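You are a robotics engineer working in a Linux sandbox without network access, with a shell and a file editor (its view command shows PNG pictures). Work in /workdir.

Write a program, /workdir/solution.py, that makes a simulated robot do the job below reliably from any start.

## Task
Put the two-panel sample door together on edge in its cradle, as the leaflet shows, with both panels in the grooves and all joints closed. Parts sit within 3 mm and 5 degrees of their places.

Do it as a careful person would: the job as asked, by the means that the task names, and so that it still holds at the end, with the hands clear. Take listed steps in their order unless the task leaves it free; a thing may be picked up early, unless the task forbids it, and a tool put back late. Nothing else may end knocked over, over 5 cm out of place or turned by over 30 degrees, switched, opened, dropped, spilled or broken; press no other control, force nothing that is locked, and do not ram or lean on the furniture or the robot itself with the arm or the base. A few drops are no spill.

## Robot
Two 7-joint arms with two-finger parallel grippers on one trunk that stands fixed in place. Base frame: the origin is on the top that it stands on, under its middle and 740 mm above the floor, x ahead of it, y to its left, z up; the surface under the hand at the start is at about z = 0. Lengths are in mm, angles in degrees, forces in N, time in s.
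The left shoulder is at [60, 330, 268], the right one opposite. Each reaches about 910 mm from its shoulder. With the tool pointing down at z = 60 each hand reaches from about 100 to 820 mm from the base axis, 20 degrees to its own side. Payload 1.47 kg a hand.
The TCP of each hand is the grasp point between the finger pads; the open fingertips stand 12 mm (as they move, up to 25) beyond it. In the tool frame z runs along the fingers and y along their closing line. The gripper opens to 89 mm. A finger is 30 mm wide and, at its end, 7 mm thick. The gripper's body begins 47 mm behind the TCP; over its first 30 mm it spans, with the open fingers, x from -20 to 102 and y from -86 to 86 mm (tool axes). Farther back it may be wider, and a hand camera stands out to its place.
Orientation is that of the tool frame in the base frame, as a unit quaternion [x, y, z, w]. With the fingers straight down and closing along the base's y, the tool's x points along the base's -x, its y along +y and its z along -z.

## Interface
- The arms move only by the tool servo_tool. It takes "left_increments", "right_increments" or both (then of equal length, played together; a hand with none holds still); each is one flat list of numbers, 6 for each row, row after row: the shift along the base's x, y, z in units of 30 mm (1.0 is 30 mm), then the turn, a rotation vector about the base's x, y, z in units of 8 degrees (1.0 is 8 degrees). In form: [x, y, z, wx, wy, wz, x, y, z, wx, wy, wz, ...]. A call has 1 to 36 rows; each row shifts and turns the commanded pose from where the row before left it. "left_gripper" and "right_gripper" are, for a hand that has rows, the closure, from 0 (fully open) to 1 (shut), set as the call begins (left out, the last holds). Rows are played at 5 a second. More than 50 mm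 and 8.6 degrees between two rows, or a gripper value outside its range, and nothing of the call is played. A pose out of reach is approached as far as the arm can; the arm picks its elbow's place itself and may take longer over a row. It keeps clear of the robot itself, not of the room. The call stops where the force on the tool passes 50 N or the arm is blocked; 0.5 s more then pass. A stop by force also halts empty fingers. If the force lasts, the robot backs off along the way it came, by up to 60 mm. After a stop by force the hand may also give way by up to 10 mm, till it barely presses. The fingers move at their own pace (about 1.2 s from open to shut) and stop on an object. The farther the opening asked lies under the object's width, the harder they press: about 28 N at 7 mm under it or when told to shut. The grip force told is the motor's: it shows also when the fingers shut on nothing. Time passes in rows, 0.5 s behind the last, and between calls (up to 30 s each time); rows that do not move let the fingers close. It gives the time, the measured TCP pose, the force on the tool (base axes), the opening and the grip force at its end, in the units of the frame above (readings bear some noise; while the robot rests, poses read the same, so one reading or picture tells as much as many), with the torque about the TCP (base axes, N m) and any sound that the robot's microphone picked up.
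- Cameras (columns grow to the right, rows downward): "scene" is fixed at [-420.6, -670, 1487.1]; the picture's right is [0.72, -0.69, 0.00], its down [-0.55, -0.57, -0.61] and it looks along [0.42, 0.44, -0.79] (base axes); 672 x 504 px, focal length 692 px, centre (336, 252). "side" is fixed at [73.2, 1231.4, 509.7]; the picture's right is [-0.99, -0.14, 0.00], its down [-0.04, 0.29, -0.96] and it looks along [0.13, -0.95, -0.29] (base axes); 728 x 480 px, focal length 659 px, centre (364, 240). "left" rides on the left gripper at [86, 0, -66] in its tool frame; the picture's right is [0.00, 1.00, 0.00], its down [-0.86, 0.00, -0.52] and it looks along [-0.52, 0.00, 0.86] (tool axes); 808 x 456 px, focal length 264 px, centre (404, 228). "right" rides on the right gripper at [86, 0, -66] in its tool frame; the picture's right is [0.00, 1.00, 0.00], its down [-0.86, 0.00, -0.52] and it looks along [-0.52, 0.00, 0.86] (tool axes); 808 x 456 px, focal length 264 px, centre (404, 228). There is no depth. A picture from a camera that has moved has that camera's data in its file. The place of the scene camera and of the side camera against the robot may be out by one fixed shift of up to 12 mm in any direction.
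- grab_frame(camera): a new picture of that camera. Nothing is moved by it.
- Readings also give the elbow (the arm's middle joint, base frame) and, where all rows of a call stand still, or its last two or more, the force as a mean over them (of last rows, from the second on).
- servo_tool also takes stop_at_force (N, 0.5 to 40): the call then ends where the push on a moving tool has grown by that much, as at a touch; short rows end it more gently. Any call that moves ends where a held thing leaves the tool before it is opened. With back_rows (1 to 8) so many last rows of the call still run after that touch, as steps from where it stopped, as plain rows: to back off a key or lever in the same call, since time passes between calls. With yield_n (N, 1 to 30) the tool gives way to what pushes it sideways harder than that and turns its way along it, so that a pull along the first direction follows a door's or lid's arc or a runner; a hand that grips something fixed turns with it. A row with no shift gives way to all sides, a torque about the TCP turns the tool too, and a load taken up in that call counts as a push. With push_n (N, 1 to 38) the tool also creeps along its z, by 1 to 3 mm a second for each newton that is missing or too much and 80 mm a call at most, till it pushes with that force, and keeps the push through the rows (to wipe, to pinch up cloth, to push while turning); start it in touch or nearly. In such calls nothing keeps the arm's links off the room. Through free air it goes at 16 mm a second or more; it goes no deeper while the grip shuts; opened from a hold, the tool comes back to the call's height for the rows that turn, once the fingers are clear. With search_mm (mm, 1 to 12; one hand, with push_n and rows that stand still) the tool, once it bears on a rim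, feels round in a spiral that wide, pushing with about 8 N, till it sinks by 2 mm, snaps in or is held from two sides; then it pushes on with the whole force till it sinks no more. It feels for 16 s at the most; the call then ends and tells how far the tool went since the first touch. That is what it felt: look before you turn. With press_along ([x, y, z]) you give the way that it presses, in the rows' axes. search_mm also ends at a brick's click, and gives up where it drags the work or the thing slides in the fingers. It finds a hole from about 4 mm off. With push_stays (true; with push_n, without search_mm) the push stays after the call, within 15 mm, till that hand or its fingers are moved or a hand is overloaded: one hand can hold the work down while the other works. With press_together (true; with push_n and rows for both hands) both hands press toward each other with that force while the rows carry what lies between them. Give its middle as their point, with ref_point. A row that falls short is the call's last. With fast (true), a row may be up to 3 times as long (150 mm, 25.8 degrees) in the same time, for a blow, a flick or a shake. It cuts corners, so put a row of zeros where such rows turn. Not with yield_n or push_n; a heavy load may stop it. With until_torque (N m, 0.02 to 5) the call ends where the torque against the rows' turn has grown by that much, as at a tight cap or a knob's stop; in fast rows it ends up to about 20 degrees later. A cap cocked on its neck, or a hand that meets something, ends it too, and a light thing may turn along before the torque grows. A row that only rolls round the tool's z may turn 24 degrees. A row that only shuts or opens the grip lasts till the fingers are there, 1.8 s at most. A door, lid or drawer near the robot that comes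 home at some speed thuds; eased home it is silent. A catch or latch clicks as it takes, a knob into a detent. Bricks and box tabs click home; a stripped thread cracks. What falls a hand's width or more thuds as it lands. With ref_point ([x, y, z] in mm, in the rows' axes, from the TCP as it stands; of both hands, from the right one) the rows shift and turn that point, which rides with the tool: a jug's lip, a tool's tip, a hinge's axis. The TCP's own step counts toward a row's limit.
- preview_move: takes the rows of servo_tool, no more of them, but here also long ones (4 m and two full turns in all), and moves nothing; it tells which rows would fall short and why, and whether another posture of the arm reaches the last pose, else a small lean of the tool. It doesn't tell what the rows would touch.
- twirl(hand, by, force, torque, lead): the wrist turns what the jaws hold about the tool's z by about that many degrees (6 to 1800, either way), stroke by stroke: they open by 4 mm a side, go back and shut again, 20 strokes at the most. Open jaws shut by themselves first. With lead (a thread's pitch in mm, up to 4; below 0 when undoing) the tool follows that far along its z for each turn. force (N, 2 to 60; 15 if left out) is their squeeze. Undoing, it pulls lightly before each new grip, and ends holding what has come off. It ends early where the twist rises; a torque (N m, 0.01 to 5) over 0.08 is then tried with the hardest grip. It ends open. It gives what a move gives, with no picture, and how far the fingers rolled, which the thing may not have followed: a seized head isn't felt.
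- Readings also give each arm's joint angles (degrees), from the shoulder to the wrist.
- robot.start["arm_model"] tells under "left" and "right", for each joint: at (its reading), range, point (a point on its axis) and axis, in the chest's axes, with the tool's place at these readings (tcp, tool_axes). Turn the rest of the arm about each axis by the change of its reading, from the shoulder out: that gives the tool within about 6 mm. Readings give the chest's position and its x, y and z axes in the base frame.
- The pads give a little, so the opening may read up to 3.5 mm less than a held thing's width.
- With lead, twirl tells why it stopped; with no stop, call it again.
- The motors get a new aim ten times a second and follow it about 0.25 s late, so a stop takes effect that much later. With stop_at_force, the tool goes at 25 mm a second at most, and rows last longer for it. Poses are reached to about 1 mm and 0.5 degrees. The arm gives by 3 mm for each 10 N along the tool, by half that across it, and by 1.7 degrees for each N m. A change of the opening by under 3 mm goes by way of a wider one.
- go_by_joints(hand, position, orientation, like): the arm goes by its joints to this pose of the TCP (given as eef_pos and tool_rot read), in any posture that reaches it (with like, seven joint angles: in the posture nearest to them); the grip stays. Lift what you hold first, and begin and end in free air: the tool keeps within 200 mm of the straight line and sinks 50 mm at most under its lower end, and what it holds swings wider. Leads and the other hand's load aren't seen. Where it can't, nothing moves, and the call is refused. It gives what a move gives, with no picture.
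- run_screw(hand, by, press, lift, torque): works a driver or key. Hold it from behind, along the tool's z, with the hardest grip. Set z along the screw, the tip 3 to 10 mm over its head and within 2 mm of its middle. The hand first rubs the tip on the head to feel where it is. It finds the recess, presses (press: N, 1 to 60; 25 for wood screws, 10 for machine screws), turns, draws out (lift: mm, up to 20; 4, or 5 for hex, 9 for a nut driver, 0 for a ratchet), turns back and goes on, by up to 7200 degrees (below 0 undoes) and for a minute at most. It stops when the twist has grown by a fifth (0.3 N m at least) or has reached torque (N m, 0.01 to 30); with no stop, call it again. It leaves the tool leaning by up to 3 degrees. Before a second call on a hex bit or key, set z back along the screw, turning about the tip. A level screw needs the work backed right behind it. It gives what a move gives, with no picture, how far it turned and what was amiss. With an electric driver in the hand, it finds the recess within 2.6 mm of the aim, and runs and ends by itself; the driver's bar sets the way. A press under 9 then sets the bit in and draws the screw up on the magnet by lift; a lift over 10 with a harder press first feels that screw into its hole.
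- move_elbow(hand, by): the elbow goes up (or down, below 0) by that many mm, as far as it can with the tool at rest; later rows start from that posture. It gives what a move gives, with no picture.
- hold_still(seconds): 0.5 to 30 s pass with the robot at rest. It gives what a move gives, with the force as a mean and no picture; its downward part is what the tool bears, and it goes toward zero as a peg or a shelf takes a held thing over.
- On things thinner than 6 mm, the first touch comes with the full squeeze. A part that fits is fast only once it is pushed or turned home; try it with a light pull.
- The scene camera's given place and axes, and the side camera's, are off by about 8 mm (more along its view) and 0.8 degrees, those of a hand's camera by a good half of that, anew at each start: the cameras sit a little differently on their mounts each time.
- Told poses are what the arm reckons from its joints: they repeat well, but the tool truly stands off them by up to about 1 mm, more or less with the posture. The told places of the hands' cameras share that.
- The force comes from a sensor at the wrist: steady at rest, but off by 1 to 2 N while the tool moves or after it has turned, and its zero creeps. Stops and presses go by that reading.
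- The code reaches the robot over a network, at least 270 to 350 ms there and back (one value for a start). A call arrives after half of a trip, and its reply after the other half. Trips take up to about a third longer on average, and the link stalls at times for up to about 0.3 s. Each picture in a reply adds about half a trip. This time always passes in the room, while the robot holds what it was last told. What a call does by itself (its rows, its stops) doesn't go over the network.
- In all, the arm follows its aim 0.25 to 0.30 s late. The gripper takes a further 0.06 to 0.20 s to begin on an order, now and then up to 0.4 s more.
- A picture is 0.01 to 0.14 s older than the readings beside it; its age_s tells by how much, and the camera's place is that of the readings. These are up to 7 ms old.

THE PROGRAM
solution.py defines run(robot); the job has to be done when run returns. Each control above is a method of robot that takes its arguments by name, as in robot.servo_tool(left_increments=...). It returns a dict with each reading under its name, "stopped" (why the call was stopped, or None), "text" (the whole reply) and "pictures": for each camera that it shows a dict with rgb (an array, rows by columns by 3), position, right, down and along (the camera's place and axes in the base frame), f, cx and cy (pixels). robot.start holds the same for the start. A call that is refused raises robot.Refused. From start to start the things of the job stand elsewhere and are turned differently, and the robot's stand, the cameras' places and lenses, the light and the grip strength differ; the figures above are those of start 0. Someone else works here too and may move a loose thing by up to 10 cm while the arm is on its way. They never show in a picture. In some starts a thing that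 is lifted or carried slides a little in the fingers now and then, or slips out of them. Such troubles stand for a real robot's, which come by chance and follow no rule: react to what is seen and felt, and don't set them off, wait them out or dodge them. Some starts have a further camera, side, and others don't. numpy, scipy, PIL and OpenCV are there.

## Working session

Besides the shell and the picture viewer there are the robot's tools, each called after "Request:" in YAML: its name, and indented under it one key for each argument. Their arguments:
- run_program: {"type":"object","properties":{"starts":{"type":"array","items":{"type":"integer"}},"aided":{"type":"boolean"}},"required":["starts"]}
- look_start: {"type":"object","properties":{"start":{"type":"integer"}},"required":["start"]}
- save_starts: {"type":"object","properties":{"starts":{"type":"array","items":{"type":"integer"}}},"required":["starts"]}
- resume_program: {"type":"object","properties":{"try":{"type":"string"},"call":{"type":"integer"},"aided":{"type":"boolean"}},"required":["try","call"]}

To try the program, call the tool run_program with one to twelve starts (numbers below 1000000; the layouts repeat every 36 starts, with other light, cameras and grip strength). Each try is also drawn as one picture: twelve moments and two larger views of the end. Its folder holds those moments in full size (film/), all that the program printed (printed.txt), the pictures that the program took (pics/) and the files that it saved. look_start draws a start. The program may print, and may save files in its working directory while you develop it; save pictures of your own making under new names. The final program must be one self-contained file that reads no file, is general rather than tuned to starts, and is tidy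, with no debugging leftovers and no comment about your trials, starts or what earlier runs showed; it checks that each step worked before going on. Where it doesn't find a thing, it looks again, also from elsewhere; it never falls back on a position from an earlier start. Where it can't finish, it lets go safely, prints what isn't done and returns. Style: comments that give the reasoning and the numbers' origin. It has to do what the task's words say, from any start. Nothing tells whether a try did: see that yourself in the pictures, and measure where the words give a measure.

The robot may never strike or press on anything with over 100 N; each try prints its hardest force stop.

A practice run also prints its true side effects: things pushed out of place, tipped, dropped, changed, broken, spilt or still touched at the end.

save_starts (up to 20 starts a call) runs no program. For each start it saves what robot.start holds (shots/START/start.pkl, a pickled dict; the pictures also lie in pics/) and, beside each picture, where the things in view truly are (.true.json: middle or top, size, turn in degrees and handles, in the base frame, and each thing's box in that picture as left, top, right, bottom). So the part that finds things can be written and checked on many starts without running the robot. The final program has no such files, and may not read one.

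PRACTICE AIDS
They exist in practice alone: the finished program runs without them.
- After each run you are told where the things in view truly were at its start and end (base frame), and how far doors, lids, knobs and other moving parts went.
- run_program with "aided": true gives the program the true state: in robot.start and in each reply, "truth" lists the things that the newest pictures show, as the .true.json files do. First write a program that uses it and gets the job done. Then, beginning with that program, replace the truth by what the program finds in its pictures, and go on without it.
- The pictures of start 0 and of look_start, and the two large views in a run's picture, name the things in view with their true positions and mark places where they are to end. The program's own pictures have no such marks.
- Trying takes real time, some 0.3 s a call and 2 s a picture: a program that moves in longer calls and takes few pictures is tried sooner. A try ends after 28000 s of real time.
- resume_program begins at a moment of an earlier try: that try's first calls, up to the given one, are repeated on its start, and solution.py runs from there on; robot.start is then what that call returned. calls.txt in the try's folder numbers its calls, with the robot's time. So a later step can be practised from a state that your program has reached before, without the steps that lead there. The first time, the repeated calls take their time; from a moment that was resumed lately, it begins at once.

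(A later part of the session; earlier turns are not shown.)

```bash
cd /workdir && cat src/3_arm.py src/4_robot.py
```

```text
# ----------------------------------------------------------------------------------------------
# The arms: kinematics, clearances and paths. The robot keeps clear of itself but not of the
# room, so every move is first checked here, with the arm as balls and the room as boxes.
# ----------------------------------------------------------------------------------------------

# Shoulder to elbow, elbow to wrist and wrist to TCP with all joints at zero (from arm_model).
UPPER_ARM, FOREARM, HAND = np.array([[52.5, 0, 293], [-77.5, 0, 342.5], [-76, 0, 246.8]])
FULL_OPENING = 89.0
PARKED = np.array([-75.0, -30, 0, 110, 0, 100, 0])      # hand high up, out on the arm's own side
JOINT_WEIGHTS = np.array([1, 1, 1, 1, 0.7, 0.7, 0.4])   # what a degree of each joint costs


def fingertip(opening):
    """How far the tips stand beyond the TCP: they swing on 55 mm links, from 12 up to 25."""
    return np.sqrt(55 ** 2 - (opening / 2 - 9.5) ** 2) - 30


def finger_balls(opening):
    """Rows of x, y, z and radius in the tool frame: 30 x 38 x 7 pads, their backs and links."""
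    tip, inner = fingertip(opening), opening / 2
    link = np.array([0, np.interp(opening, (0, 45, 89), (44, 65, 78)),
                     np.interp(opening, (0, 45, 89), (-41, -50, -65)), 11])
    knuckle = np.array([0, inner + 13, tip - 45, 13])
    balls = [(x, inner + 3.5, tip - z, 3.5) for x in np.linspace(-11.5, 11.5, 5)
             for z in np.linspace(3.5, 34.5, 6) if abs(x) > 11 or z < 10]
    balls += [(x, inner + y, tip, 0) for x in both(15) for y in (0, 6)]
    balls += [(0, inner + 7.5, tip - z, 7.5) for z in (18, 25, 32)]
    balls = np.array(balls + [knuckle, (knuckle + link) / 2, link])
    return np.r_[balls, balls * (1, -1, 1, 1)]


# The gripper's body, the box on its back, the camera on its strut and the wrist, as measured
# in pictures of one hand taken by the other.
PALM_BALLS = np.array(
    [(x, y, -56, 10) for x in both(11) for y in (-43, -22, 0, 22, 43)]
    + [(0, y, -72, 25) for y in (-30, 0, 30)] + [(0, y, -100, 34) for y in both(22)]
    + [(0, y, -132, 40) for y in both(13)] + [(0, 0, -z, 43) for z in (165, 200, 235, 268)]
    + [(-42, y, z, 18) for y in both(8) for z in (-89, -106)]
    + [(94, 0, -79, 26), (60, 0, -103, 15), (0, 46, -163, 14)], float)


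def hand_balls(opening):
    return np.r_[finger_balls(opening), PALM_BALLS]


def part_balls(shape, where=pose()):
    """Balls that fill a part, for the checks while it is carried."""
    radius = max(shape.high[0], 8)
    spans = [np.linspace(*both(half - radius), int(half / 12) + 2) for half in shape.high[1:]]
    centres = carry(where, grid([0], *spans))
    return np.c_[centres, np.full(len(centres), radius + 2)]


def moved(frames, balls):
    centres = carry(frames, balls[:, :3])
    return np.concatenate([centres, np.broadcast_to(balls[:, 3:], centres.shape[:-1] + (1,))], -1)


def ball_gap(balls, others):
    """Least gap between two sets of balls; either may be a stack of sets."""
    a, b = balls[..., :3], others[..., :3]
    square = (a * a).sum(-1)[..., None] + (b * b).sum(-1)[..., None, :]
    distance = np.sqrt(np.abs(square - 2 * a @ np.swapaxes(b, -1, -2)))
    return (distance - balls[..., 3:] - others[..., None, :, 3]).min((-1, -2))


# The mast between the arms: its foot, the plate on it and the pole that leans back.
MAST_BALLS = np.array([(-10, 0, 20, 56), (-10, 0, 70, 48), (50, 0, 108, 38), (-85, 0, 108, 55)]
                      + [(15 - z / 4, 0, z, 38) for z in range(100, 950, 50)], float)


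class Room:
    """The table top and a list of boxes, each as (pose, low corner, high corner)."""

    def __init__(self, boxes):
        self.boxes = [(inverse(where @ pose((low + high) / 2)), (high - low) / 2)
                      for where, low, high in boxes]

    def gap(self, balls, enough=60, table=0):
        """Least gap of a set of balls, or of each set in a stack, told up to `enough`.

        table: the height at which to reckon with the table's top.
        """
        centres, radii = balls[..., :3].reshape(-1, 3), balls[..., 3].ravel()
        gaps = np.minimum(centres[:, 2] - radii - table, enough)
        middle, size = (centres.max(0) + centres.min(0)) / 2, np.ptp(centres, axis=0) / 2
        for to_box, half in self.boxes:
            clear = np.abs(carry(to_box, middle[None])[0]) - half - np.abs(to_box[:3, :3]) @ size
            if clear.max() > enough + radii.max():
                continue
            beyond = np.abs(to_box[:3, :3] @ centres.T + to_box[:3, 3:]) - half[:, None]
            most = beyond.max(0)
            near = np.flatnonzero(most - radii < gaps)
            distance = length(np.maximum(beyond[:, near].T, 0)) + np.minimum(most[near], 0)
            gaps[near] = np.minimum(gaps[near], distance - radii[near])
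        return gaps.reshape(balls.shape[:-1]).min(-1)


class Arm:
    """Kinematics of one arm. Joint angles are as the robot reads them, singly or in stacks."""

    def __init__(self, model, chest):
        self.shoulder = np.add(chest, model["point"][0])
        self.limits = np.array(model["range"], float)
        # The rolling joints of the left arm count the other way round.
        self.signs = np.where(np.arange(7) % 2, 1, np.sign(model["axis"][0][2]))
        self.column = np.array([(*self.shoulder[:2], z, 66 if z == 0 else 52)
                                for z in range(0, 300, 40)], float)

    def _links(self, joints):
        """Each link's axes, and the places of elbow, wrist and TCP."""
        joints, links = joints * self.signs, [np.eye(3)]
        for i in range(7):
            links.append(links[-1] @ turn(EY if i % 2 else EZ, joints[..., i]))
        elbow = self.shoulder + links[3] @ UPPER_ARM
        wrist = elbow + links[4] @ FOREARM
        return links, elbow, wrist, wrist + links[6] @ HAND

    def tool(self, joints):
        links, _, _, tcp = self._links(joints)
        return pose(tcp, links[7] * (-1, -1, 1))

    def balls(self, joints):
        """Balls round the upper arm, and round the rest. The housings bulge sideways."""
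        links, elbow, wrist, _ = self._links(joints)
        upper = [(0, y, z, 56) for y in both(68) for z in (0, 60, 120)] + [(0, 0, 200, 62)]
        fore = [(x, y, z, 54) for y in both(52) for x, z in ((0, 0), (-70, 50))]
        fore += [(-77.5, 0, z, 54) for z in (120, 175, 230, 285)]
        hinge = [(0, y, 0, 46) for y in both(42)]
        return (moved(pose(self.shoulder, links[2]), np.array(upper, float)),
                np.concatenate([moved(pose(elbow, links[4]), np.array(fore, float)),
                                moved(pose(wrist, links[5]), np.array(hinge, float))], -2))

    def jacobian(self, joints):
        """The tool's shift (mm) and turn (degrees) for one degree of each joint."""
        links, elbow, wrist, tcp = self._links(joints)
        pivots = [self.shoulder] * 3 + [elbow, wrist, wrist, tcp]
        axes = np.stack([links[i][..., :, 1 if i % 2 == 0 else 2] for i in range(1, 8)], -2)
        levers = np.stack([tcp - pivot for pivot in pivots], -2)
        columns = np.concatenate([np.radians(np.cross(axes, levers)), axes], -1)
        return np.swapaxes(columns, -1, -2) * self.signs

    def slack(self, joints):
        """Degrees to the nearest end of a joint's range; the elbow is straight at 23."""
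        slack = np.minimum(joints - self.limits[:, 0], self.limits[:, 1] - joints).min(-1)
        return np.minimum(slack, joints[..., 3] - 35)

    def postures(self, target):
        """The postures that reach a tool pose, solved in closed form for each 4 degrees of
        the last joint: it fixes the wrist's place, whose distance gives the elbow's angle."""
        q7 = np.arange(-168.0, 169, 4)
        link6 = target[:3, :3] @ turn(EZ, 180 - q7)
        reach = target[:3, 3] - link6 @ HAND - self.shoulder
        upper, fore = length(UPPER_ARM), length(FOREARM)
        bend = (length(reach) ** 2 - upper ** 2 - fore ** 2) / (2 * upper * fore)
        straight = np.arccos(unit(UPPER_ARM) @ unit(FOREARM))
        q4 = np.degrees(np.arccos(bend.clip(-1, 1)) + straight)
        in4, in6 = turn(EY, -q4) @ UPPER_ARM + FOREARM, np.einsum("nij,ni->nj", link6, reach)
        lean = in4[:, 2] / np.hypot(in6[:, 0], in6[:, 2])
        found = []
        for side in both(1):
            q6 = np.degrees(side * np.arccos(lean.clip(-1, 1)) - np.arctan2(in6[:, 0], in6[:, 2]))
            in5 = np.einsum("nij,nj->ni", turn(EY, q6), in6)
            q5 = np.degrees(np.arctan2(in4[:, 1], in4[:, 0]) - np.arctan2(in5[:, 1], in5[:, 0]))
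            link3 = link6 @ turn(EY, -q6) @ turn(EZ, -q5) @ turn(EY, -q4)
            q1 = np.degrees(np.arctan2(link3[:, 1, 2], link3[:, 0, 2]))
            q2 = np.degrees(np.arccos(link3[:, 2, 2].clip(-1, 1)))
            q3 = np.degrees(np.arctan2(link3[:, 2, 1], -link3[:, 2, 0]))
            for shoulder in (np.c_[q1, q2, q3], np.c_[q1 + 180, -q2, q3 + 180]):
                found.append(np.c_[shoulder, q4, q5, q6, q7][np.maximum(abs(bend), abs(lean)) < 1])
        found = wrap(np.concatenate(found)) * self.signs
        return found[self.slack(found) > 5]

    def strain(self, joints):
        """How awkward postures are: near a joint's end or a singularity, with the elbow low,
        the forearm twisted or the arm turned backward."""
        scaled = self.jacobian(joints) / np.array([5, 5, 5, 1, 1, 1])[:, None]
        ease = np.linalg.svd(scaled, compute_uv=False)[..., -1]
        elbow_height = self._links(joints)[1][..., 2]
        return (np.maximum(0, 30 - self.slack(joints)) / 15 + np.maximum(0, 0.3 - ease) * 10
                + np.maximum(0, 480 - elbow_height) / 150 + np.abs(joints[..., 4]) / 200
                + np.maximum(0, np.abs(joints[..., 0] + joints[..., 2]) - 105) / 25)

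    def follow(self, joints, target):
        """The postures on a straight way of the tool, or None if a joint's end is in the way.

        The least joint motion is taken at each step, as the robot's own servo does.
        """
        start = self.tool(joints)
        steps, way = int(max(np.divide(apart(start, target), (15, 5)))) + 1, [joints]
        for share in np.r_[np.arange(1, steps + 1) / steps, 1]:
            aim = between(start, target, share)
            change = np.linalg.pinv(self.jacobian(joints)) @ difference(self.tool(joints), aim)
            joints = joints + change
            if np.abs(change).max() > 20 or self.slack(joints) < 4:
                return None
            way.append(joints)
        return np.array(way)


class Planner:
    """Clearances and paths of one arm that bears given balls, among given things."""

    def __init__(self, arm, tool_balls, room, robot_balls):
        self.arm, self.tool_balls, self.room, self.robot_balls = arm, tool_balls, room, robot_balls

    def arm_gap(self, joints):
        """Least gap of the links to anything, and of the hand to the robot."""
        upper, fore = self.arm.balls(joints)
        hand = moved(self.arm.tool(joints), self.tool_balls[self.tool_balls[:, 3] > 5])
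        outer = np.concatenate([fore, hand], -2)
        return np.min([self.room.gap(fore), ball_gap(hand, upper),
                       ball_gap(outer, np.r_[self.robot_balls, self.arm.column]),
                       ball_gap(upper, self.robot_balls), self.room.gap(upper) + 20], 0)

    def gap(self, joints):
        hand = moved(self.arm.tool(joints), self.tool_balls)
        return np.minimum(self.arm_gap(joints), self.room.gap(hand))

    def ranked_postures(self, target, near=None, margin=8):
        """Clear postures for a tool pose with their costs, the best first."""
        joints = self.arm.postures(target)
        if len(joints):
            gaps = self.arm_gap(joints)
            joints, gaps = joints[gaps > margin], gaps[gaps > margin]
        if not len(joints):
            return []
        costs = self.arm.strain(joints) + np.maximum(0, 45 - gaps) / 30
        if near is not None:
            costs = costs + length((joints - near) * JOINT_WEIGHTS) / 250
        return [(costs[i], joints[i]) for i in np.argsort(costs)]

    def stroke(self, poses, near=None):
        """Cost and first posture of a clear straight run through tool poses, or None."""
        tried = []
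        for cost, joints in self.ranked_postures(poses[-1], near):
            if any(np.abs(joints - other).max() < 15 for other in tried):
                continue
            tried.append(joints)
            for target in poses[-2::-1]:
                way = self.arm.follow(joints, target)
                if way is None or self.arm_gap(way).min() < 8:
                    break
                joints = way[-1]
            else:
                return cost + self.arm.strain(joints) / 2, joints
            if len(tried) == 4:
                break
        return None

    def waypoints(self, ends, margin, random):
        """Clear, everyday postures about and above the way between two, and their gaps."""
        joints = ends[0] + (ends[1] - ends[0]) * random.uniform(-0.2, 1.2, (900, 1)).clip(0, 1)
        easing = (PARKED - joints) * random.random((900, 1)) * (0, 1, 1, 1, 1, 1, 0)
        easing[:, 0] = -easing[:, 2]        # joints 1 and 3 together give the arm's bearing
        joints += easing + random.normal(size=joints.shape) * random.uniform(3, 30, (900, 1))
        # Near a singularity, or with the tool upturned, go_by_joints may take another posture.
        tame = ((self.arm.slack(joints) > 10) & (np.abs(joints[:, 1]) < 50)
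                & (np.abs(joints[:, 5]) > 25) & (self.arm.tool(joints)[:, 2, 2] < -0.4))
        rises = [self.arm.follow(end, shifted(self.arm.tool(end), by * EZ))
                 for end in ends for by in (40, 90, 160)]
        joints = np.array([rise[-1] for rise in rises if rise is not None] + [*joints[tame], *ends])
        gaps = self.gap(joints)
        return joints[gaps > margin + 2][:300], gaps[gaps > margin + 2][:300]

    def path(self, start, goal, margin, random):
        """Postures between which the joints may run evenly, or None.

        The cheapest route over random waypoints is tried, and a leg that isn't clear is struck
        out. The path keeps the margin, except near an end that is itself closer to something.
        """
        ends = np.array([start, goal])
        end_gaps = self.gap(ends)

        def clear(a, b):
            way = np.linspace(a, b, int(np.abs(b - a).max() / 2.5) + 2)
            for some in (way[3::6], way):
                off = np.abs(some[:, None] - ends).max(-1)
                wanted = np.minimum(margin, (end_gaps - 2 + off * margin / 75).min(-1))
                if len(some) and (self.gap(some) < wanted).any():
                    return False
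            return True

        if clear(start, goal):
            return [start, goal]
        nodes, gaps = self.waypoints(ends, margin, random)
        nodes, gaps = np.r_[ends, nodes], np.r_[end_gaps, gaps]
        spots = np.c_[nodes * JOINT_WEIGHTS, self.arm.tool(nodes)[:, :3, 3] / 5]
        costs = length(spots[:, None] - spots) ** 1.5 * (150 - gaps[:, None] - gaps) + 1
        is_clear = cache(lambda i, j: clear(nodes[i], nodes[j]))
        for _ in range(120):
            onward, route = dijkstra(costs, indices=1, return_predecessors=True)[1], [0]
            while onward[route[-1]] >= 0:
                route.append(onward[route[-1]])
            blocked = [(i, j) for i, j in zip(route, route[1:]) if not is_clear(i, j)]
            if not blocked:
                break
            for i, j in blocked:
                costs[i, j] = costs[j, i] = np.inf
        if blocked or route[-1] != 1:
            return None
        short = [0]
        while short[-1] != 1:
            short.append(next(j for j in route[::-1] if is_clear(short[-1], j)))
        return list(nodes[short])
# ----------------------------------------------------------------------------------------------
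# The robot: checked moves and aimed pictures.
# ----------------------------------------------------------------------------------------------

ROW_UNITS = np.array([30, 30, 30, 8, 8, 8])


class Trouble(Exception):
    """A step didn't go as planned. The job goes on from what a new look shows."""


class Hand:
    """One arm with its gripper and camera."""

    def __init__(self, name, bench):
        self.name, self.bench = name, bench
        self.arm = Arm(bench.state["arm_model"][name], bench.state["chest position"])
        self.camera = Camera(bench.state["pictures"][name], self.tool)
        self.aim = self.tool                    # the commanded pose, from which new rows count
        self.held, self.grip = None, None       # a body, and its pose in the tool frame
        self.width = 0                          # of that body, between the pads

    def reading(self, what):
        return np.array(self.bench.state[f"{self.name}_{what}"], float)

    @property
    def tool(self):
        axes = Rotation.from_quat(self.reading("tool_rot")).as_matrix()
        return pose(self.reading("eef_pos"), axes)

    @property
    def joints(self):
        return self.reading("joint angles")

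    @property
    def opening(self):
        return float(self.reading("opening").clip(0, FULL_OPENING))

    @property
    def other(self):
        return next(hand for hand in self.bench.hands if hand is not self)

    def tool_balls(self):
        load = [part_balls(self.held.shape, self.grip)] if self.held else []
        return np.concatenate([hand_balls(self.opening)] + load)

    def balls(self, joints):
        """The whole arm in a posture, with what it holds."""
        hand = moved(self.arm.tool(joints), self.tool_balls())
        return np.concatenate([self.arm.column, *self.arm.balls(joints), hand[hand[:, 3] > 5]])

    def planner(self, other_postures=None, without=()):
        """A planner among the things, with the other arm as it stands or in given postures."""
        others = [self.other.balls(joints) for joints in other_postures or [self.other.joints]]
        return Planner(self.arm, self.tool_balls(), self.bench.room(without),
                       np.concatenate([MAST_BALLS, *others]))

    def reach(self, goal, margin=30):
        """Go by the joints to a posture, round all that is known to be in the way. Returns
        whether there was such a way."""
        for _ in range(3):
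            if np.abs(goal - self.joints).max() < 25 and max(apart(self.aim, self.arm.tool(goal))) < 2:
                return True
            path = self.planner().path(self.joints, goal, margin, self.bench.random)
            if path is None:
                log("    NO PATH", margin, self.name, self.joints.round(1).tolist(), goal.round(1).tolist(), self.other.joints.round(1).tolist())  # DEV
                return False
            here = path.pop(0)
            while path and np.abs(here - self.joints).max() < 25:       # else plan anew
                if self.leg(here, path[0]):
                    here = path.pop(0)
                else:
                    path.insert(0, (here + path[0]) / 2)
        return False

    def travel(self, goal):
        if not any(self.reach(goal, margin) for margin in (30, 22, 15, 12)):
            raise Trouble(f"the {self.name} arm finds no clear way")

    def leg(self, start, end):
        """Run the joints evenly from one posture to another. Returns False if that is too far
        for one go: go_by_joints won't bow out by 200 mm or sink by 50, so stay well inside."""
        tools = self.arm.tool(np.linspace(start, end, 15))
        tips, target = tools[:, :3, 3], tools[-1]
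        bow = length(tips - np.linspace(tips[0], tips[-1], 15)).max()
        if bow > 110 or tips[[0, -1], 2].min() - tips[:, 2].min() > 25:
            return False
        try:
            stop = self.bench.call(
                "go_by_joints", hand=self.name, like=end.tolist(), position=tips[-1].tolist(),
                orientation=Rotation.from_matrix(target[:3, :3]).as_quat().tolist())
            self.aim = self.tool if stop else target
        except self.bench.robot.Refused:
            log("    REFUSED", self.name, self.joints.round(1).tolist(), end.round(1).tolist(), self.other.joints.round(1).tolist(), self.opening, bool(self.held))  # DEV
            if np.abs(end - start).max() > 15:
                return False
            stop = self.slide(target)       # so short a leg is nearly straight
        log("    leg", self.name, target[:3, 3].round(), end.round(), "off %.0f" % np.abs(self.joints - end).max(), "open", self.opening, stop or "")  # DEV
        self.check_hold()
        if stop and "left the tool" not in stop:
            # Something unknown stands ahead: fence it off, so as not to run into it again.
            ahead = self.tool[:3, 3] + 90 * unit(tips[-1] - self.tool[:3, 3])
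            self.bench.fences.append((pose(ahead), np.array([-50, -50, -FAR]), np.full(3, 50)))
            self.bench.unsure.append(ahead)
            raise Trouble(f"the {self.name} arm was stopped on its way")
        return True

    def gripping(self):
        """Whether the fingers still press on what they took. The pads give by up to 3.5 mm."""
        return self.reading("grip_force") > 5 and self.opening > max(self.width - 5, 1.5)

    def check_hold(self):
        if self.held and not self.gripping():
            raise Trouble("a part has slipped out of the fingers")

    def park(self):
        if not self.reach(PARKED):
            if not self.other.held:     # that arm may be what bars the way
                self.other.reach(PARKED)
            self.travel(PARKED)

    def slide(self, target, step=20, **options):
        """Move the tool straight to a pose, by `step` mm a row; returns why it stopped, if so."""
        six = difference(self.aim, target)
        count = int(max(length(six[:3]) / step, length(six[3:]) / min(step, 6))) + 1
        for done in range(0, count, 36):
            rows = (six / count / ROW_UNITS).tolist() * min(36, count - done)
            stop = self.bench.call("servo_tool", **{f"{self.name}_increments": rows}, **options)
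            log("    slide", self.name, six.round(1), "left", difference(self.tool, target).round(1), "F", self.reading("wrist_force"), "open", self.opening, stop or "")  # DEV
            if stop:
                break
        if stop and "on the row's line" in stop:
            share = (self.tool - self.aim)[:3, 3] @ six[:3] / (six[:3] @ six[:3] + 0.1)
            self.aim = between(self.aim, target, np.clip(share, 0, 1))
        else:
            self.aim = self.tool if stop else target
        self.check_hold()
        return stop

    def open_to(self, opening):
        closure = float(np.clip(1 - opening / FULL_OPENING, 0, 1))
        self.bench.call("servo_tool", **{f"{self.name}_increments": [0] * 6,
                                         f"{self.name}_gripper": closure})
        log("    open_to", opening, "->", self.opening, "grip", self.reading("grip_force"), "F", self.reading("wrist_force"))  # DEV

    def snap(self):
        self.bench.call("hold_still", seconds=0.5)      # the picture must match the told pose
        picture = self.bench.robot.grab_frame(camera=self.name)["pictures"][self.name]
        covers = [MAST_BALLS]
        for hand in self.bench.hands:
            covers += [hand.arm.column, hand.arm.balls(hand.joints)[1] - (0, 0, 0, 8),
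                       moved(hand.tool, hand_balls(hand.opening))]
        record("view", self.name, picture, np.concatenate(covers), self.bench.state, [(NAMES[b.shape], b.pose) for b in self.bench.bodies])  # DEV
        view = View(self.camera, picture, np.concatenate(covers))
        self.bench.notice(view)
        return view

    def vantages(self, points, eyes, planner):
        """Costs and postures for the best few of some looks at a set of points, the best first.

        eyes: pairs of a cost and a place for the camera.
        """
        target, best = points.mean(0), []
        for wish, eye in sorted(eyes, key=first):
            if len(best) == 8:
                break
            sight = np.c_[np.linspace(target + 45 * unit(eye - target), eye, 40), np.zeros(40)]
            if min(planner.room.gap(sight), ball_gap(sight, planner.robot_balls),
                   ball_gap(sight, self.arm.column)) < 2:
                continue
            found = []
            for roll in range(0, 360, 30):
                tool = self.camera.tool_pose(eye, target, roll)
                if planner.room.gap(moved(tool, planner.tool_balls)) > 28:
                    missed = 1 - self.camera.takes_in(tool, points).mean()
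                    found += [(wish + cost + 4 * missed, joints) for cost, joints
                              in planner.ranked_postures(tool, self.joints, margin=22)[:1]]
            best += sorted(found, key=first)[:1]
        return sorted(best, key=first)
```

```bash
cd /workdir && cat src/5_bench.py src/6_grasp.py
```

```text
# ----------------------------------------------------------------------------------------------
# The bench: what is known of the things, and the looks that keep it up to date.
# ----------------------------------------------------------------------------------------------

# Camera places (x, y) and the spots they look at, for a first look at all that the arms reach.
OVERVIEW = {
    "left": [(500, 130, 380, 200), (240, 50, 300, 130), (300, 350, 300, 350),
             (530, 450, 390, 450), (430, 740, 360, 640), (170, 660, 260, 620)],
    "right": [(170, -580, 280, -480), (480, -520, 380, -420), (300, -280, 330, -280),
              (530, -180, 390, -150), (220, -50, 330, -50), (380, 150, 380, 150)]}
OVERVIEW_HEIGHT = 470       # the fingers then pass 70 above the leaflet, the tallest thing
KIT = (STILE, 2), (PANEL, 2), (RAIL, 3)


def block(xs, ys, zs):
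    """A box along the base's axes, for a Room."""
    return (pose(), *np.array([xs, ys, zs], float).T)


class Bench:
    """The robot and what is known of the things around it."""

    def __init__(self, robot):
        self.robot, self.state = robot, robot.start
        self.random = np.random.default_rng(0)
        self.hands = [Hand("left", self), Hand("right", self)]
        self.bodies, self.cradle, self.overview, self.extent = [], None, [], None
        self.unsure = []        # places where something seems to have changed
        self.setbacks = 0       # steps that have failed in a row
        # Till they have been seen, anything may stand on the table, and a wall right behind it.
        self.fences = [block((200, FAR), both(FAR), (0, 275)),
                       block((680, FAR), both(FAR), (0, FAR))]

    def call(self, control, **arguments):
        """Run one of the robot's controls; returns why it was stopped, or None."""
        self.state = getattr(self.robot, control)(**arguments)
        watch(self, control)  # DEV
        return self.state["stopped"]

    def room(self, without=()):
        without = [*without, *(hand.held for hand in self.hands)]
        return Room(self.fences + [(body.pose, *box) for body in self.bodies
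                                   if body not in without for box in body.shape.boxes])

    def having(self, *shapes):
        return [body for body in self.bodies if body.shape in shapes]

    def parts(self):
        return self.having(STILE, PANEL, *RAILS)

    def missing(self):
        """The shapes of which not all parts are known, and how many of each are wanting."""
        wanting = [(shape, count - len(self.having(*(RAILS if shape is RAIL else [shape]))))
                   for shape, count in KIT]
        return [(shape, count) for shape, count in wanting if count > 0]

    def look_over(self, jitter=0):
        """Pictures of the whole table. Their rolls differ, which lets the mounts be measured."""
        views = []
        for hand in self.hands:
            hand.other.park()
            used = np.zeros(3)
            for x, y, *spot in OVERVIEW[hand.name]:
                eye = np.r_[self.random.normal((x, y), jitter), OVERVIEW_HEIGHT]
                planner, found = hand.planner(), []
                for roll in range(0, 360, 30):
                    tool = hand.camera.tool_pose(eye, np.r_[spot, 0], roll)
                    if planner.room.gap(moved(tool, planner.tool_balls)) > 25:
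                        found += [(cost + used @ tool[:3, 1] / 2, joints) for cost, joints
                                  in planner.ranked_postures(tool, hand.joints, margin=20)[:1]]
                if found:
                    hand.travel(min(found, key=first)[1])
                    views.append(hand.snap())
                    used += hand.tool[:3, 1]
        return views

    def look(self, target, direction, distance, hands=None, leeway=25):
        """A picture of a target from about a direction, by whichever hand gets there best.

        Returns a list of that one view, or an empty one if there is no such place.
        """
        sides = unit(np.cross(direction, (0.01, 0.02, 1))) @ turn(direction, np.arange(0, 360, 45))
        eyes = [(off / 20 + 2 * (scale - 1), target + scale * distance * turn(side, off) @ direction)
                for scale in (1, 1.25, 1.6) for off in (0, leeway / 2, leeway)
                for side in sides[:8 if off else 1]]
        found = []
        for hand in hands or self.hands:
            must_park = np.abs(hand.other.joints - PARKED).max() > 25
            found += [(cost + 0.5 * must_park, hand, joints) for cost, joints
                      in hand.vantages(target[None], eyes, hand.planner([PARKED]))]
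        for _, hand, joints in sorted(found, key=first)[:6]:
            hand.other.park()
            if hand.reach(joints) or hand.reach(joints, 18):
                return [hand.snap()]
        log("  no look at", target, direction)  # DEV
        return []

    def look_round(self, target, count, elevation, distance, hands=None):
        azimuth = self.random.uniform(0, 360)
        return [view for i in range(count) for view in
                self.look(target, bearing(azimuth + 360 * i / count, elevation), distance, hands)]

    def lines(self, views):
        """The lines in space at this job's end of the table; another job's things lie beyond."""
        lines = lines_in_space(views)
        return lines[(np.abs(lines - self.cradle.place) < 610).all((1, 2))]

    def survey(self):
        """Find the cradle, measure the cameras' mounts on it, and find all the rest."""
        for hand in self.hands:
            hand.slide(shifted(hand.aim, max(0, 350 - hand.aim[2, 3]) * EZ))
        views, cameras = self.overview, [hand.camera for hand in self.hands]
        for jitter in (0, 40):
            views += self.look_over(jitter)
            calibrate(views)
            self.bodies = find(views, lines_in_space(views), CRADLE, [])
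            if not self.bodies:
                continue
            self.cradle = self.bodies[0]
            if self.cradle.pose[0, 0] < 0:
                self.cradle.pose = self.cradle.pose @ CRADLE.twins[1]
            fit(views, {self.cradle: UPRIGHT}, [], 2, cameras=cameras)
            lines = self.lines(views)
            for shape in (LEAFLET, BLOCK, RACK):
                self.bodies += find(views, lines, shape, self.bodies)
            if len(self.bodies) == len(FIXTURES):
                break
        if self.cradle is None:
            raise Trouble("the cradle is nowhere to be seen")
        self.find_parts(views, lines)
        self.fence_in()
        # Close pictures pin the mounts down along the view, where the high ones can't.
        close = [view for hand in self.hands[::-1]
                 for view in self.look_round(self.cradle.place, 3, 55, 250, [hand])]
        spreads = {body: UPRIGHT if body.shape in FIXTURES else LOOSE
                   for body in self.having(CRADLE, STILE, RAIL)}
        for reach in (4, 2):
            fit(views + close, spreads, self.bodies, reach, cameras=cameras)
        log("surveyed", [c.error for c in cameras], self.extent, *[(NAMES[b.shape], b.place.round(1)) for b in self.bodies])  # DEV

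    def fence_in(self):
        """Measure the table's blue top. The wall stands at its far edge."""
        spots = self.cradle.place + grid(range(-500, 600, 10), range(-570, 800, 10), [0])
        blue = 0
        for view in self.overview:
            cells, in_view = view.sight(spots)
            blue = blue + (in_view & (view.warmth[cells] < view.camera.table_warmth + 0.04))
        self.extent = np.percentile(spots[blue >= 3, :2], (0.5, 99.5), axis=0)
        self.fences = [block((self.extent[1, 0], FAR), both(FAR), (0, FAR)),
                       block((150, FAR), (-FAR, self.extent[0, 1] - 10), (0, 60)),
                       block((330, FAR), (-FAR, self.extent[0, 1] - 100), (0, 275))]

    def find_parts(self, views, lines):
        """Add the missing parts that the views show."""
        for rack, slot in itertools.product(self.having(RACK), RACK_SLOTS):
            # A panel in a slot of the rack can only lean, and slide along the slot.
            if len(self.having(PANEL)) < 2:
                panel = find_near(views, PANEL, rack.pose @ slot, self.bodies,
                                  (1.5, 6, 0.1, 0.05, 3, 0.5), pivot=(0, 0, -62))
                self.bodies += [panel] if panel else []
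        for shape, count in self.missing():
            self.bodies += find(views, lines, shape, self.bodies, count)

    def has_gone(self, views, part):
        """Whether pictures that should show a part, to within a few mm, fail to do so."""
        trial = Body(part.shape, part.pose)
        others = [body for body in self.bodies if body is not part]
        views = [view for view in views if length(view.eye - part.place) < 600]
        fit(views, {trial: SNUG}, others, 6)
        shown, expected = support(views, trial, others)
        if expected > 50 and shown < 0.5 * expected: log("  doubt", NAMES[part.shape], part.place, len(views), round(shown), expected, difference(part.pose, trial.pose))  # DEV
        return expected > 50 and (shown < 0.33 * expected or apart(part.pose, trial.pose)[0] > 4)

    def notice(self, view):
        """Note where a part on the table seems to have gone."""
        self.unsure += [part.place for part in self.parts()
                        if all(hand.held is not part for hand in self.hands)
                        and self.has_gone([view], part)]

    def forget(self, part):
        log("  FORGET", NAMES[part.shape], part.place)  # DEV
        self.bodies.remove(part)
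        self.unsure.append(part.place)

    def search(self):
        """Look round wherever something seems to have changed, and then, for as long as a part
        is missing, all over the table."""
        visited = np.full((1, 2), FAR)
        for attempt in range(6):
            places = [place[:2] for place in self.unsure if length(visited - place[:2]).min() > 130]
            if places:
                visited = np.r_[visited, places[:1]]
                views = self.look_round(np.r_[places[0], 20], 5, 62, 400)
            elif self.missing() and attempt < len(visited) + 1:
                views = self.look_over(40)
            else:
                break
            if len(views) > 2:
                for part in self.parts():
                    if self.has_gone(views, part):
                        self.forget(part)
                if self.missing():
                    self.find_parts(views, self.lines(views))
            log("searched", places[:1], *[(NAMES[b.shape], b.place.round(1)) for b in self.parts()])  # DEV
        self.unsure = []

    def inspect(self, part, hands=None):
        """Measure a part closely, from both sides."""
        # The looks go across its length; at a panel's faces, and at a standing rail's edges.
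        along = part.pose[:3, part.shape.high.argmax()]
        across = np.cross(along, EZ)
        if abs(along[2]) > 0.7:
            across = part.pose[:3, 1 if part.shape in RAILS else 0]
        across = unit(across * (1, 1, 0))
        distance = 230 if part.shape is STILE else 190
        views = [view for side in both(1) for view in
                 self.look(part.place, unit(side * across + EZ), distance, hands)]
        if len(views) < 2:
            views += self.look_round(part.place, 3, 65, distance + 40)
        others = [body for body in self.bodies if body is not part]
        seen = find_near(views, part.shape, part.pose, others, (2, 2, 2, 1, 1, 1))
        log("  recheck", NAMES[part.shape], len(views), part.place, seen and (difference(part.pose, seen.pose), round(seen.share, 2)))  # DEV
        if seen is None:
            self.forget(part)
            raise Trouble("a part is no longer where it was")
        part.pose = seen.pose
        return views

    def read_grooves(self):
        """The rail that most likely has two grooves, and by how much evidence that reading, with
        the likelier side for each of the others, beats the next best."""
        rails = self.having(*RAILS)
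        gains = np.array([rail.grooves.min() for rail in rails] + [0.0] * (3 - len(rails)))
        twin = (rails + [None] * 3)[gains.argmax()]
        return twin, min([np.ptp(np.sort(gains)[-2:])]
                         + [np.ptp(rail.grooves) for rail in rails if rail is not twin])

    def tell_rails_apart(self):
        """Look at the sides of new rails till their grooves are clear, and name all by them."""
        for _ in range(7):
            if not self.having(RAIL) or self.read_grooves()[1] > 1.2:
                break
            rail = min(self.having(RAIL), key=lambda rail: (rail.looks, np.abs(rail.grooves).min()))
            rail.grooves += groove_signs(self.inspect(rail), rail, self.bodies)
            rail.looks += 1
        twin = self.read_grooves()[0]
        for rail in self.having(*RAILS):
            rail.shape = TWIN_RAIL if rail is twin else END_RAIL
            if rail is not twin and rail.grooves[0] > rail.grooves[1]:
                rail.pose, rail.grooves = rail.pose @ pose(axes=turn(EZ, 180)), rail.grooves[::-1]
        log("grooves", *[(r.place.round(), r.grooves) for r in self.having(*RAILS)])  # DEV
# ----------------------------------------------------------------------------------------------
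# Grasps. A grasp is the tool's pose in the part's frame. One is picked that suits both where
# the part lies and where it has to go: a flat rail, say, is taken with the tool leaning by
# 45 degrees, and stands upright once the tool leans by 45 degrees the other way.
# ----------------------------------------------------------------------------------------------

LIFT = 70           # straight way up from a grasp, and down to one
LEAST_DIP = -0.42   # the tool points down by 25 degrees or more, or the wrist would meet the table
LEAST_GAP = 1.7     # between the fingers and other things, which are known to about 1
PAD = grid(np.linspace(-15, 15, 7), [0], np.linspace(-36, 0, 9))      # from the fingertip

GRASP = np.dtype([("pose", float, (4, 4)), ("width", float), ("cost", float), ("firm", bool),
                  ("opening", float), ("gap", float)])
Transfer = namedtuple("Transfer", "cost hand grasp origin goal pick place")
Stroke = namedtuple("Stroke", "opening joints")     # the fingers and the arm above a grasp


def grasps_across(size, axis):
    """Tool poses and costs for gripping a box along an axis, with enough of the pads on it."""
    thin, _, long = np.eye(3)[np.argsort(size * (1, 1, 1.5))]       # a tenon counts as long
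    across, on_faces = np.cross(axis, long), axis.max() > 0.99
    spots = [np.linspace(*both(0.85 * half), 11 if 30 < half < 100 else 19)
             for half in (max(long @ size, 25), max(np.abs(across) @ size, 10))]
    spots = grid(*spots, [0]) @ np.array([long, across, axis])
    axes = [np.c_[np.cross(side * axis, along), side * axis, along]
            for along in turn(axis, np.arange(0, 360, 15)) @ long for side in both(1)]
    at_tips = pose(spots[:, None], axes).reshape(-1, 4, 4)
    pads = carry(at_tips, PAD)
    touching = (np.abs(pads) < size).all(-1)
    middle = (pads * touching[..., None]).sum(1) / (touching.sum(1, keepdims=True) + 1e-9)
    costs = 2 * np.maximum(0, 0.7 - touching.mean(1)) + length(middle) / 70
    good = touching.mean(1) > min(0.18, touching.mean(1).max() / 3)
    if axis @ thin < 0.99:
        # The pads must bear on both lips of a groove, or on both edges, or the part rolls.
        needed = HALF_GROOVE if on_faces else abs(np.sign(axis) * size @ across)
        spare = np.minimum((pads @ across).max(1), -(pads @ across).min(1)) - needed
        good &= spare > 3
        costs += np.maximum(0, 5 - spare) / 3
    return at_tips[good] @ pose(-fingertip(2 * np.abs(axis) @ size) * EZ), costs[good]


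@cache
def grasps_of(shape):
    """All grasps of a shape, as a table.

    The firm ones close on opposite faces of its body. The others take a tenon, or opposite
    edges of a part that leans on something; they are only good for laying it down elsewhere.
    """
    thin, wide, long = np.eye(3)[np.argsort(shape.high)]
    boxes, found = [(pose(), *box) for box in shape.boxes], []
    axes = [thin, *(turn(long, np.arange(-45, 46, 15)) @ wide)]
    for (i, (low, high)), axis in itertools.product(enumerate(shape.boxes), axes):
        width, on_faces = np.abs(axis) @ (high - low), axis.max() > 0.99
        if width < FULL_OPENING - 20:
            tools, costs = grasps_across((high - low) / 2, axis)
            tools, costs = shifted(tools, (low + high) / 2), costs + 2 * (i > 0) + 2 * (not on_faces)
            good = ((Room(boxes).gap(moved(tools, PALM_BALLS), table=-FAR) > 8)
                    & (Room(boxes[:i]).gap(moved(tools, finger_balls(width)), table=-FAR) > 2))
            found += [(tool, width, cost, i == 0 and on_faces, 0, 0)
                      for tool, cost in zip(tools[good], costs[good])]
    return np.rec.array(found, GRASP)


def is_square(grasp):
    """Whether a grasp closes on faces, and not on edges."""
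    return np.abs(grasp[:3, 1]).max() > 0.99


def squared(grip):
    """A part's pose in the tool frame, once the pads have centred it and laid it flat."""
    axes = grip[:3, :3]
    normal = axes[:, np.abs(axes[1]).argmax()]
    if is_square(inverse(grip)):
        axes = Rotation.align_vectors(np.sign(normal[1]) * EY, normal)[0].as_matrix() @ axes
    return pose(grip[:3, 3] * (1, 0, 1), axes)


def raised(tools, by):
    """Tool poses lifted as straight up as the plane of their pads allows."""
    closing = tools[..., :3, 1]
    return pose(by * unit(EZ - closing * closing[..., 2:])) @ tools


def finger_room(room, tools, width):
    """For grasp poses: the best opening to come and go with, and the least gap that it leaves."""
    table = -1      # its height is known better than any part's, and a light touch does no harm
    plays = np.array([12, 7, 4])
    gaps = np.minimum(room.gap(moved(tools, hand_balls(width)), 10, table), plays[:, None] - 1)
    free = gaps[0] > 0
    for play, gap in zip(plays, gaps if free.any() else []):
        way = np.array([raised(tools[free], by) for by in (0, 15, 35, LIFT)])
        on_way = room.gap(moved(way, hand_balls(width + 2 * play)), 10, table).min(0)
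        gap[free] = np.minimum(gap[free], on_way) + play / 50
    return width + 2 * plays[gaps.argmax(0)], gaps.max(0)


def with_room(room, where, grasps):
    """Those grasps of a part in a given pose that leave the hand room, each with its opening
    and gap, and their indices."""
    tools, grasps = where @ grasps.pose, grasps.copy()
    grasps.gap, dipped = 0, tools[:, 2, 2] < LEAST_DIP
    for width in np.unique(grasps.width[dipped]):
        some = dipped & (grasps.width == width)
        grasps.opening[some], grasps.gap[some] = finger_room(room, tools[some], width)
    index = np.flatnonzero(grasps.gap > LEAST_GAP)
    return grasps[index], index


def plan_transfer(bench, part, grasps, goal, rise):
    """The best way to take a part by one of its usable grasps to a goal pose, onto which it
    comes straight down from `rise` above; None if no grasp suits both."""
    room, options = bench.room([part]), []
    for end in goal @ np.array(part.shape.twins):
        gives, index = with_room(room, end, grasps)
        costs = (gives.cost + 1.5 / np.minimum(gives.gap, grasps.gap[index])
                 + 4 + 2 * ((part.pose + end) @ gives.pose)[:, 2, 2]
                 + bench.setbacks * bench.random.random(len(index)) / 2)    # try something else
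        best = {}       # for each direction of the tool, the best place on the part
        for i in np.argsort(costs):
            best.setdefault(gives.pose[i, :3, :3].tobytes(), i)
        options += [(costs[i], grasps[index[i]], end, gives.opening[i]) for i in best.values()]
    planners = {hand: hand.planner([PARKED], [part]) for hand in bench.hands}
    best = None
    for cost, grasp, end, release in sorted(options, key=first):
        if best and cost + 0.5 > best.cost:
            break
        pick, place = part.pose @ grasp.pose, end @ grasp.pose
        for hand, planner in planners.items():
            planner.tool_balls = hand_balls(grasp.opening)
            take = planner.stroke([raised(pick, LIFT), pick])
            give = take and planner.stroke([shifted(place, rise * EZ), place], take[1])
            if give and (best is None or cost + take[0] + give[0] < best.cost):
                best = Transfer(cost + take[0] + give[0], hand, grasp, part.pose, end,
                                Stroke(grasp.opening, take[1]), Stroke(release, give[1]))
    return best


def lies_over(upper, lower):
    """Whether one body would be in the way if another were lifted."""
    for by in (4, 8, 12, 18, 25, 35, 50):
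        relative = inverse(upper.pose) @ shifted(lower.pose, by * EZ)
        if (upper.shape.holds(carry(relative, lower.shape.points), -1.5).any()
                or lower.shape.holds(carry(inverse(relative), upper.shape.points), -1.5).any()):
            return True
    return False
```

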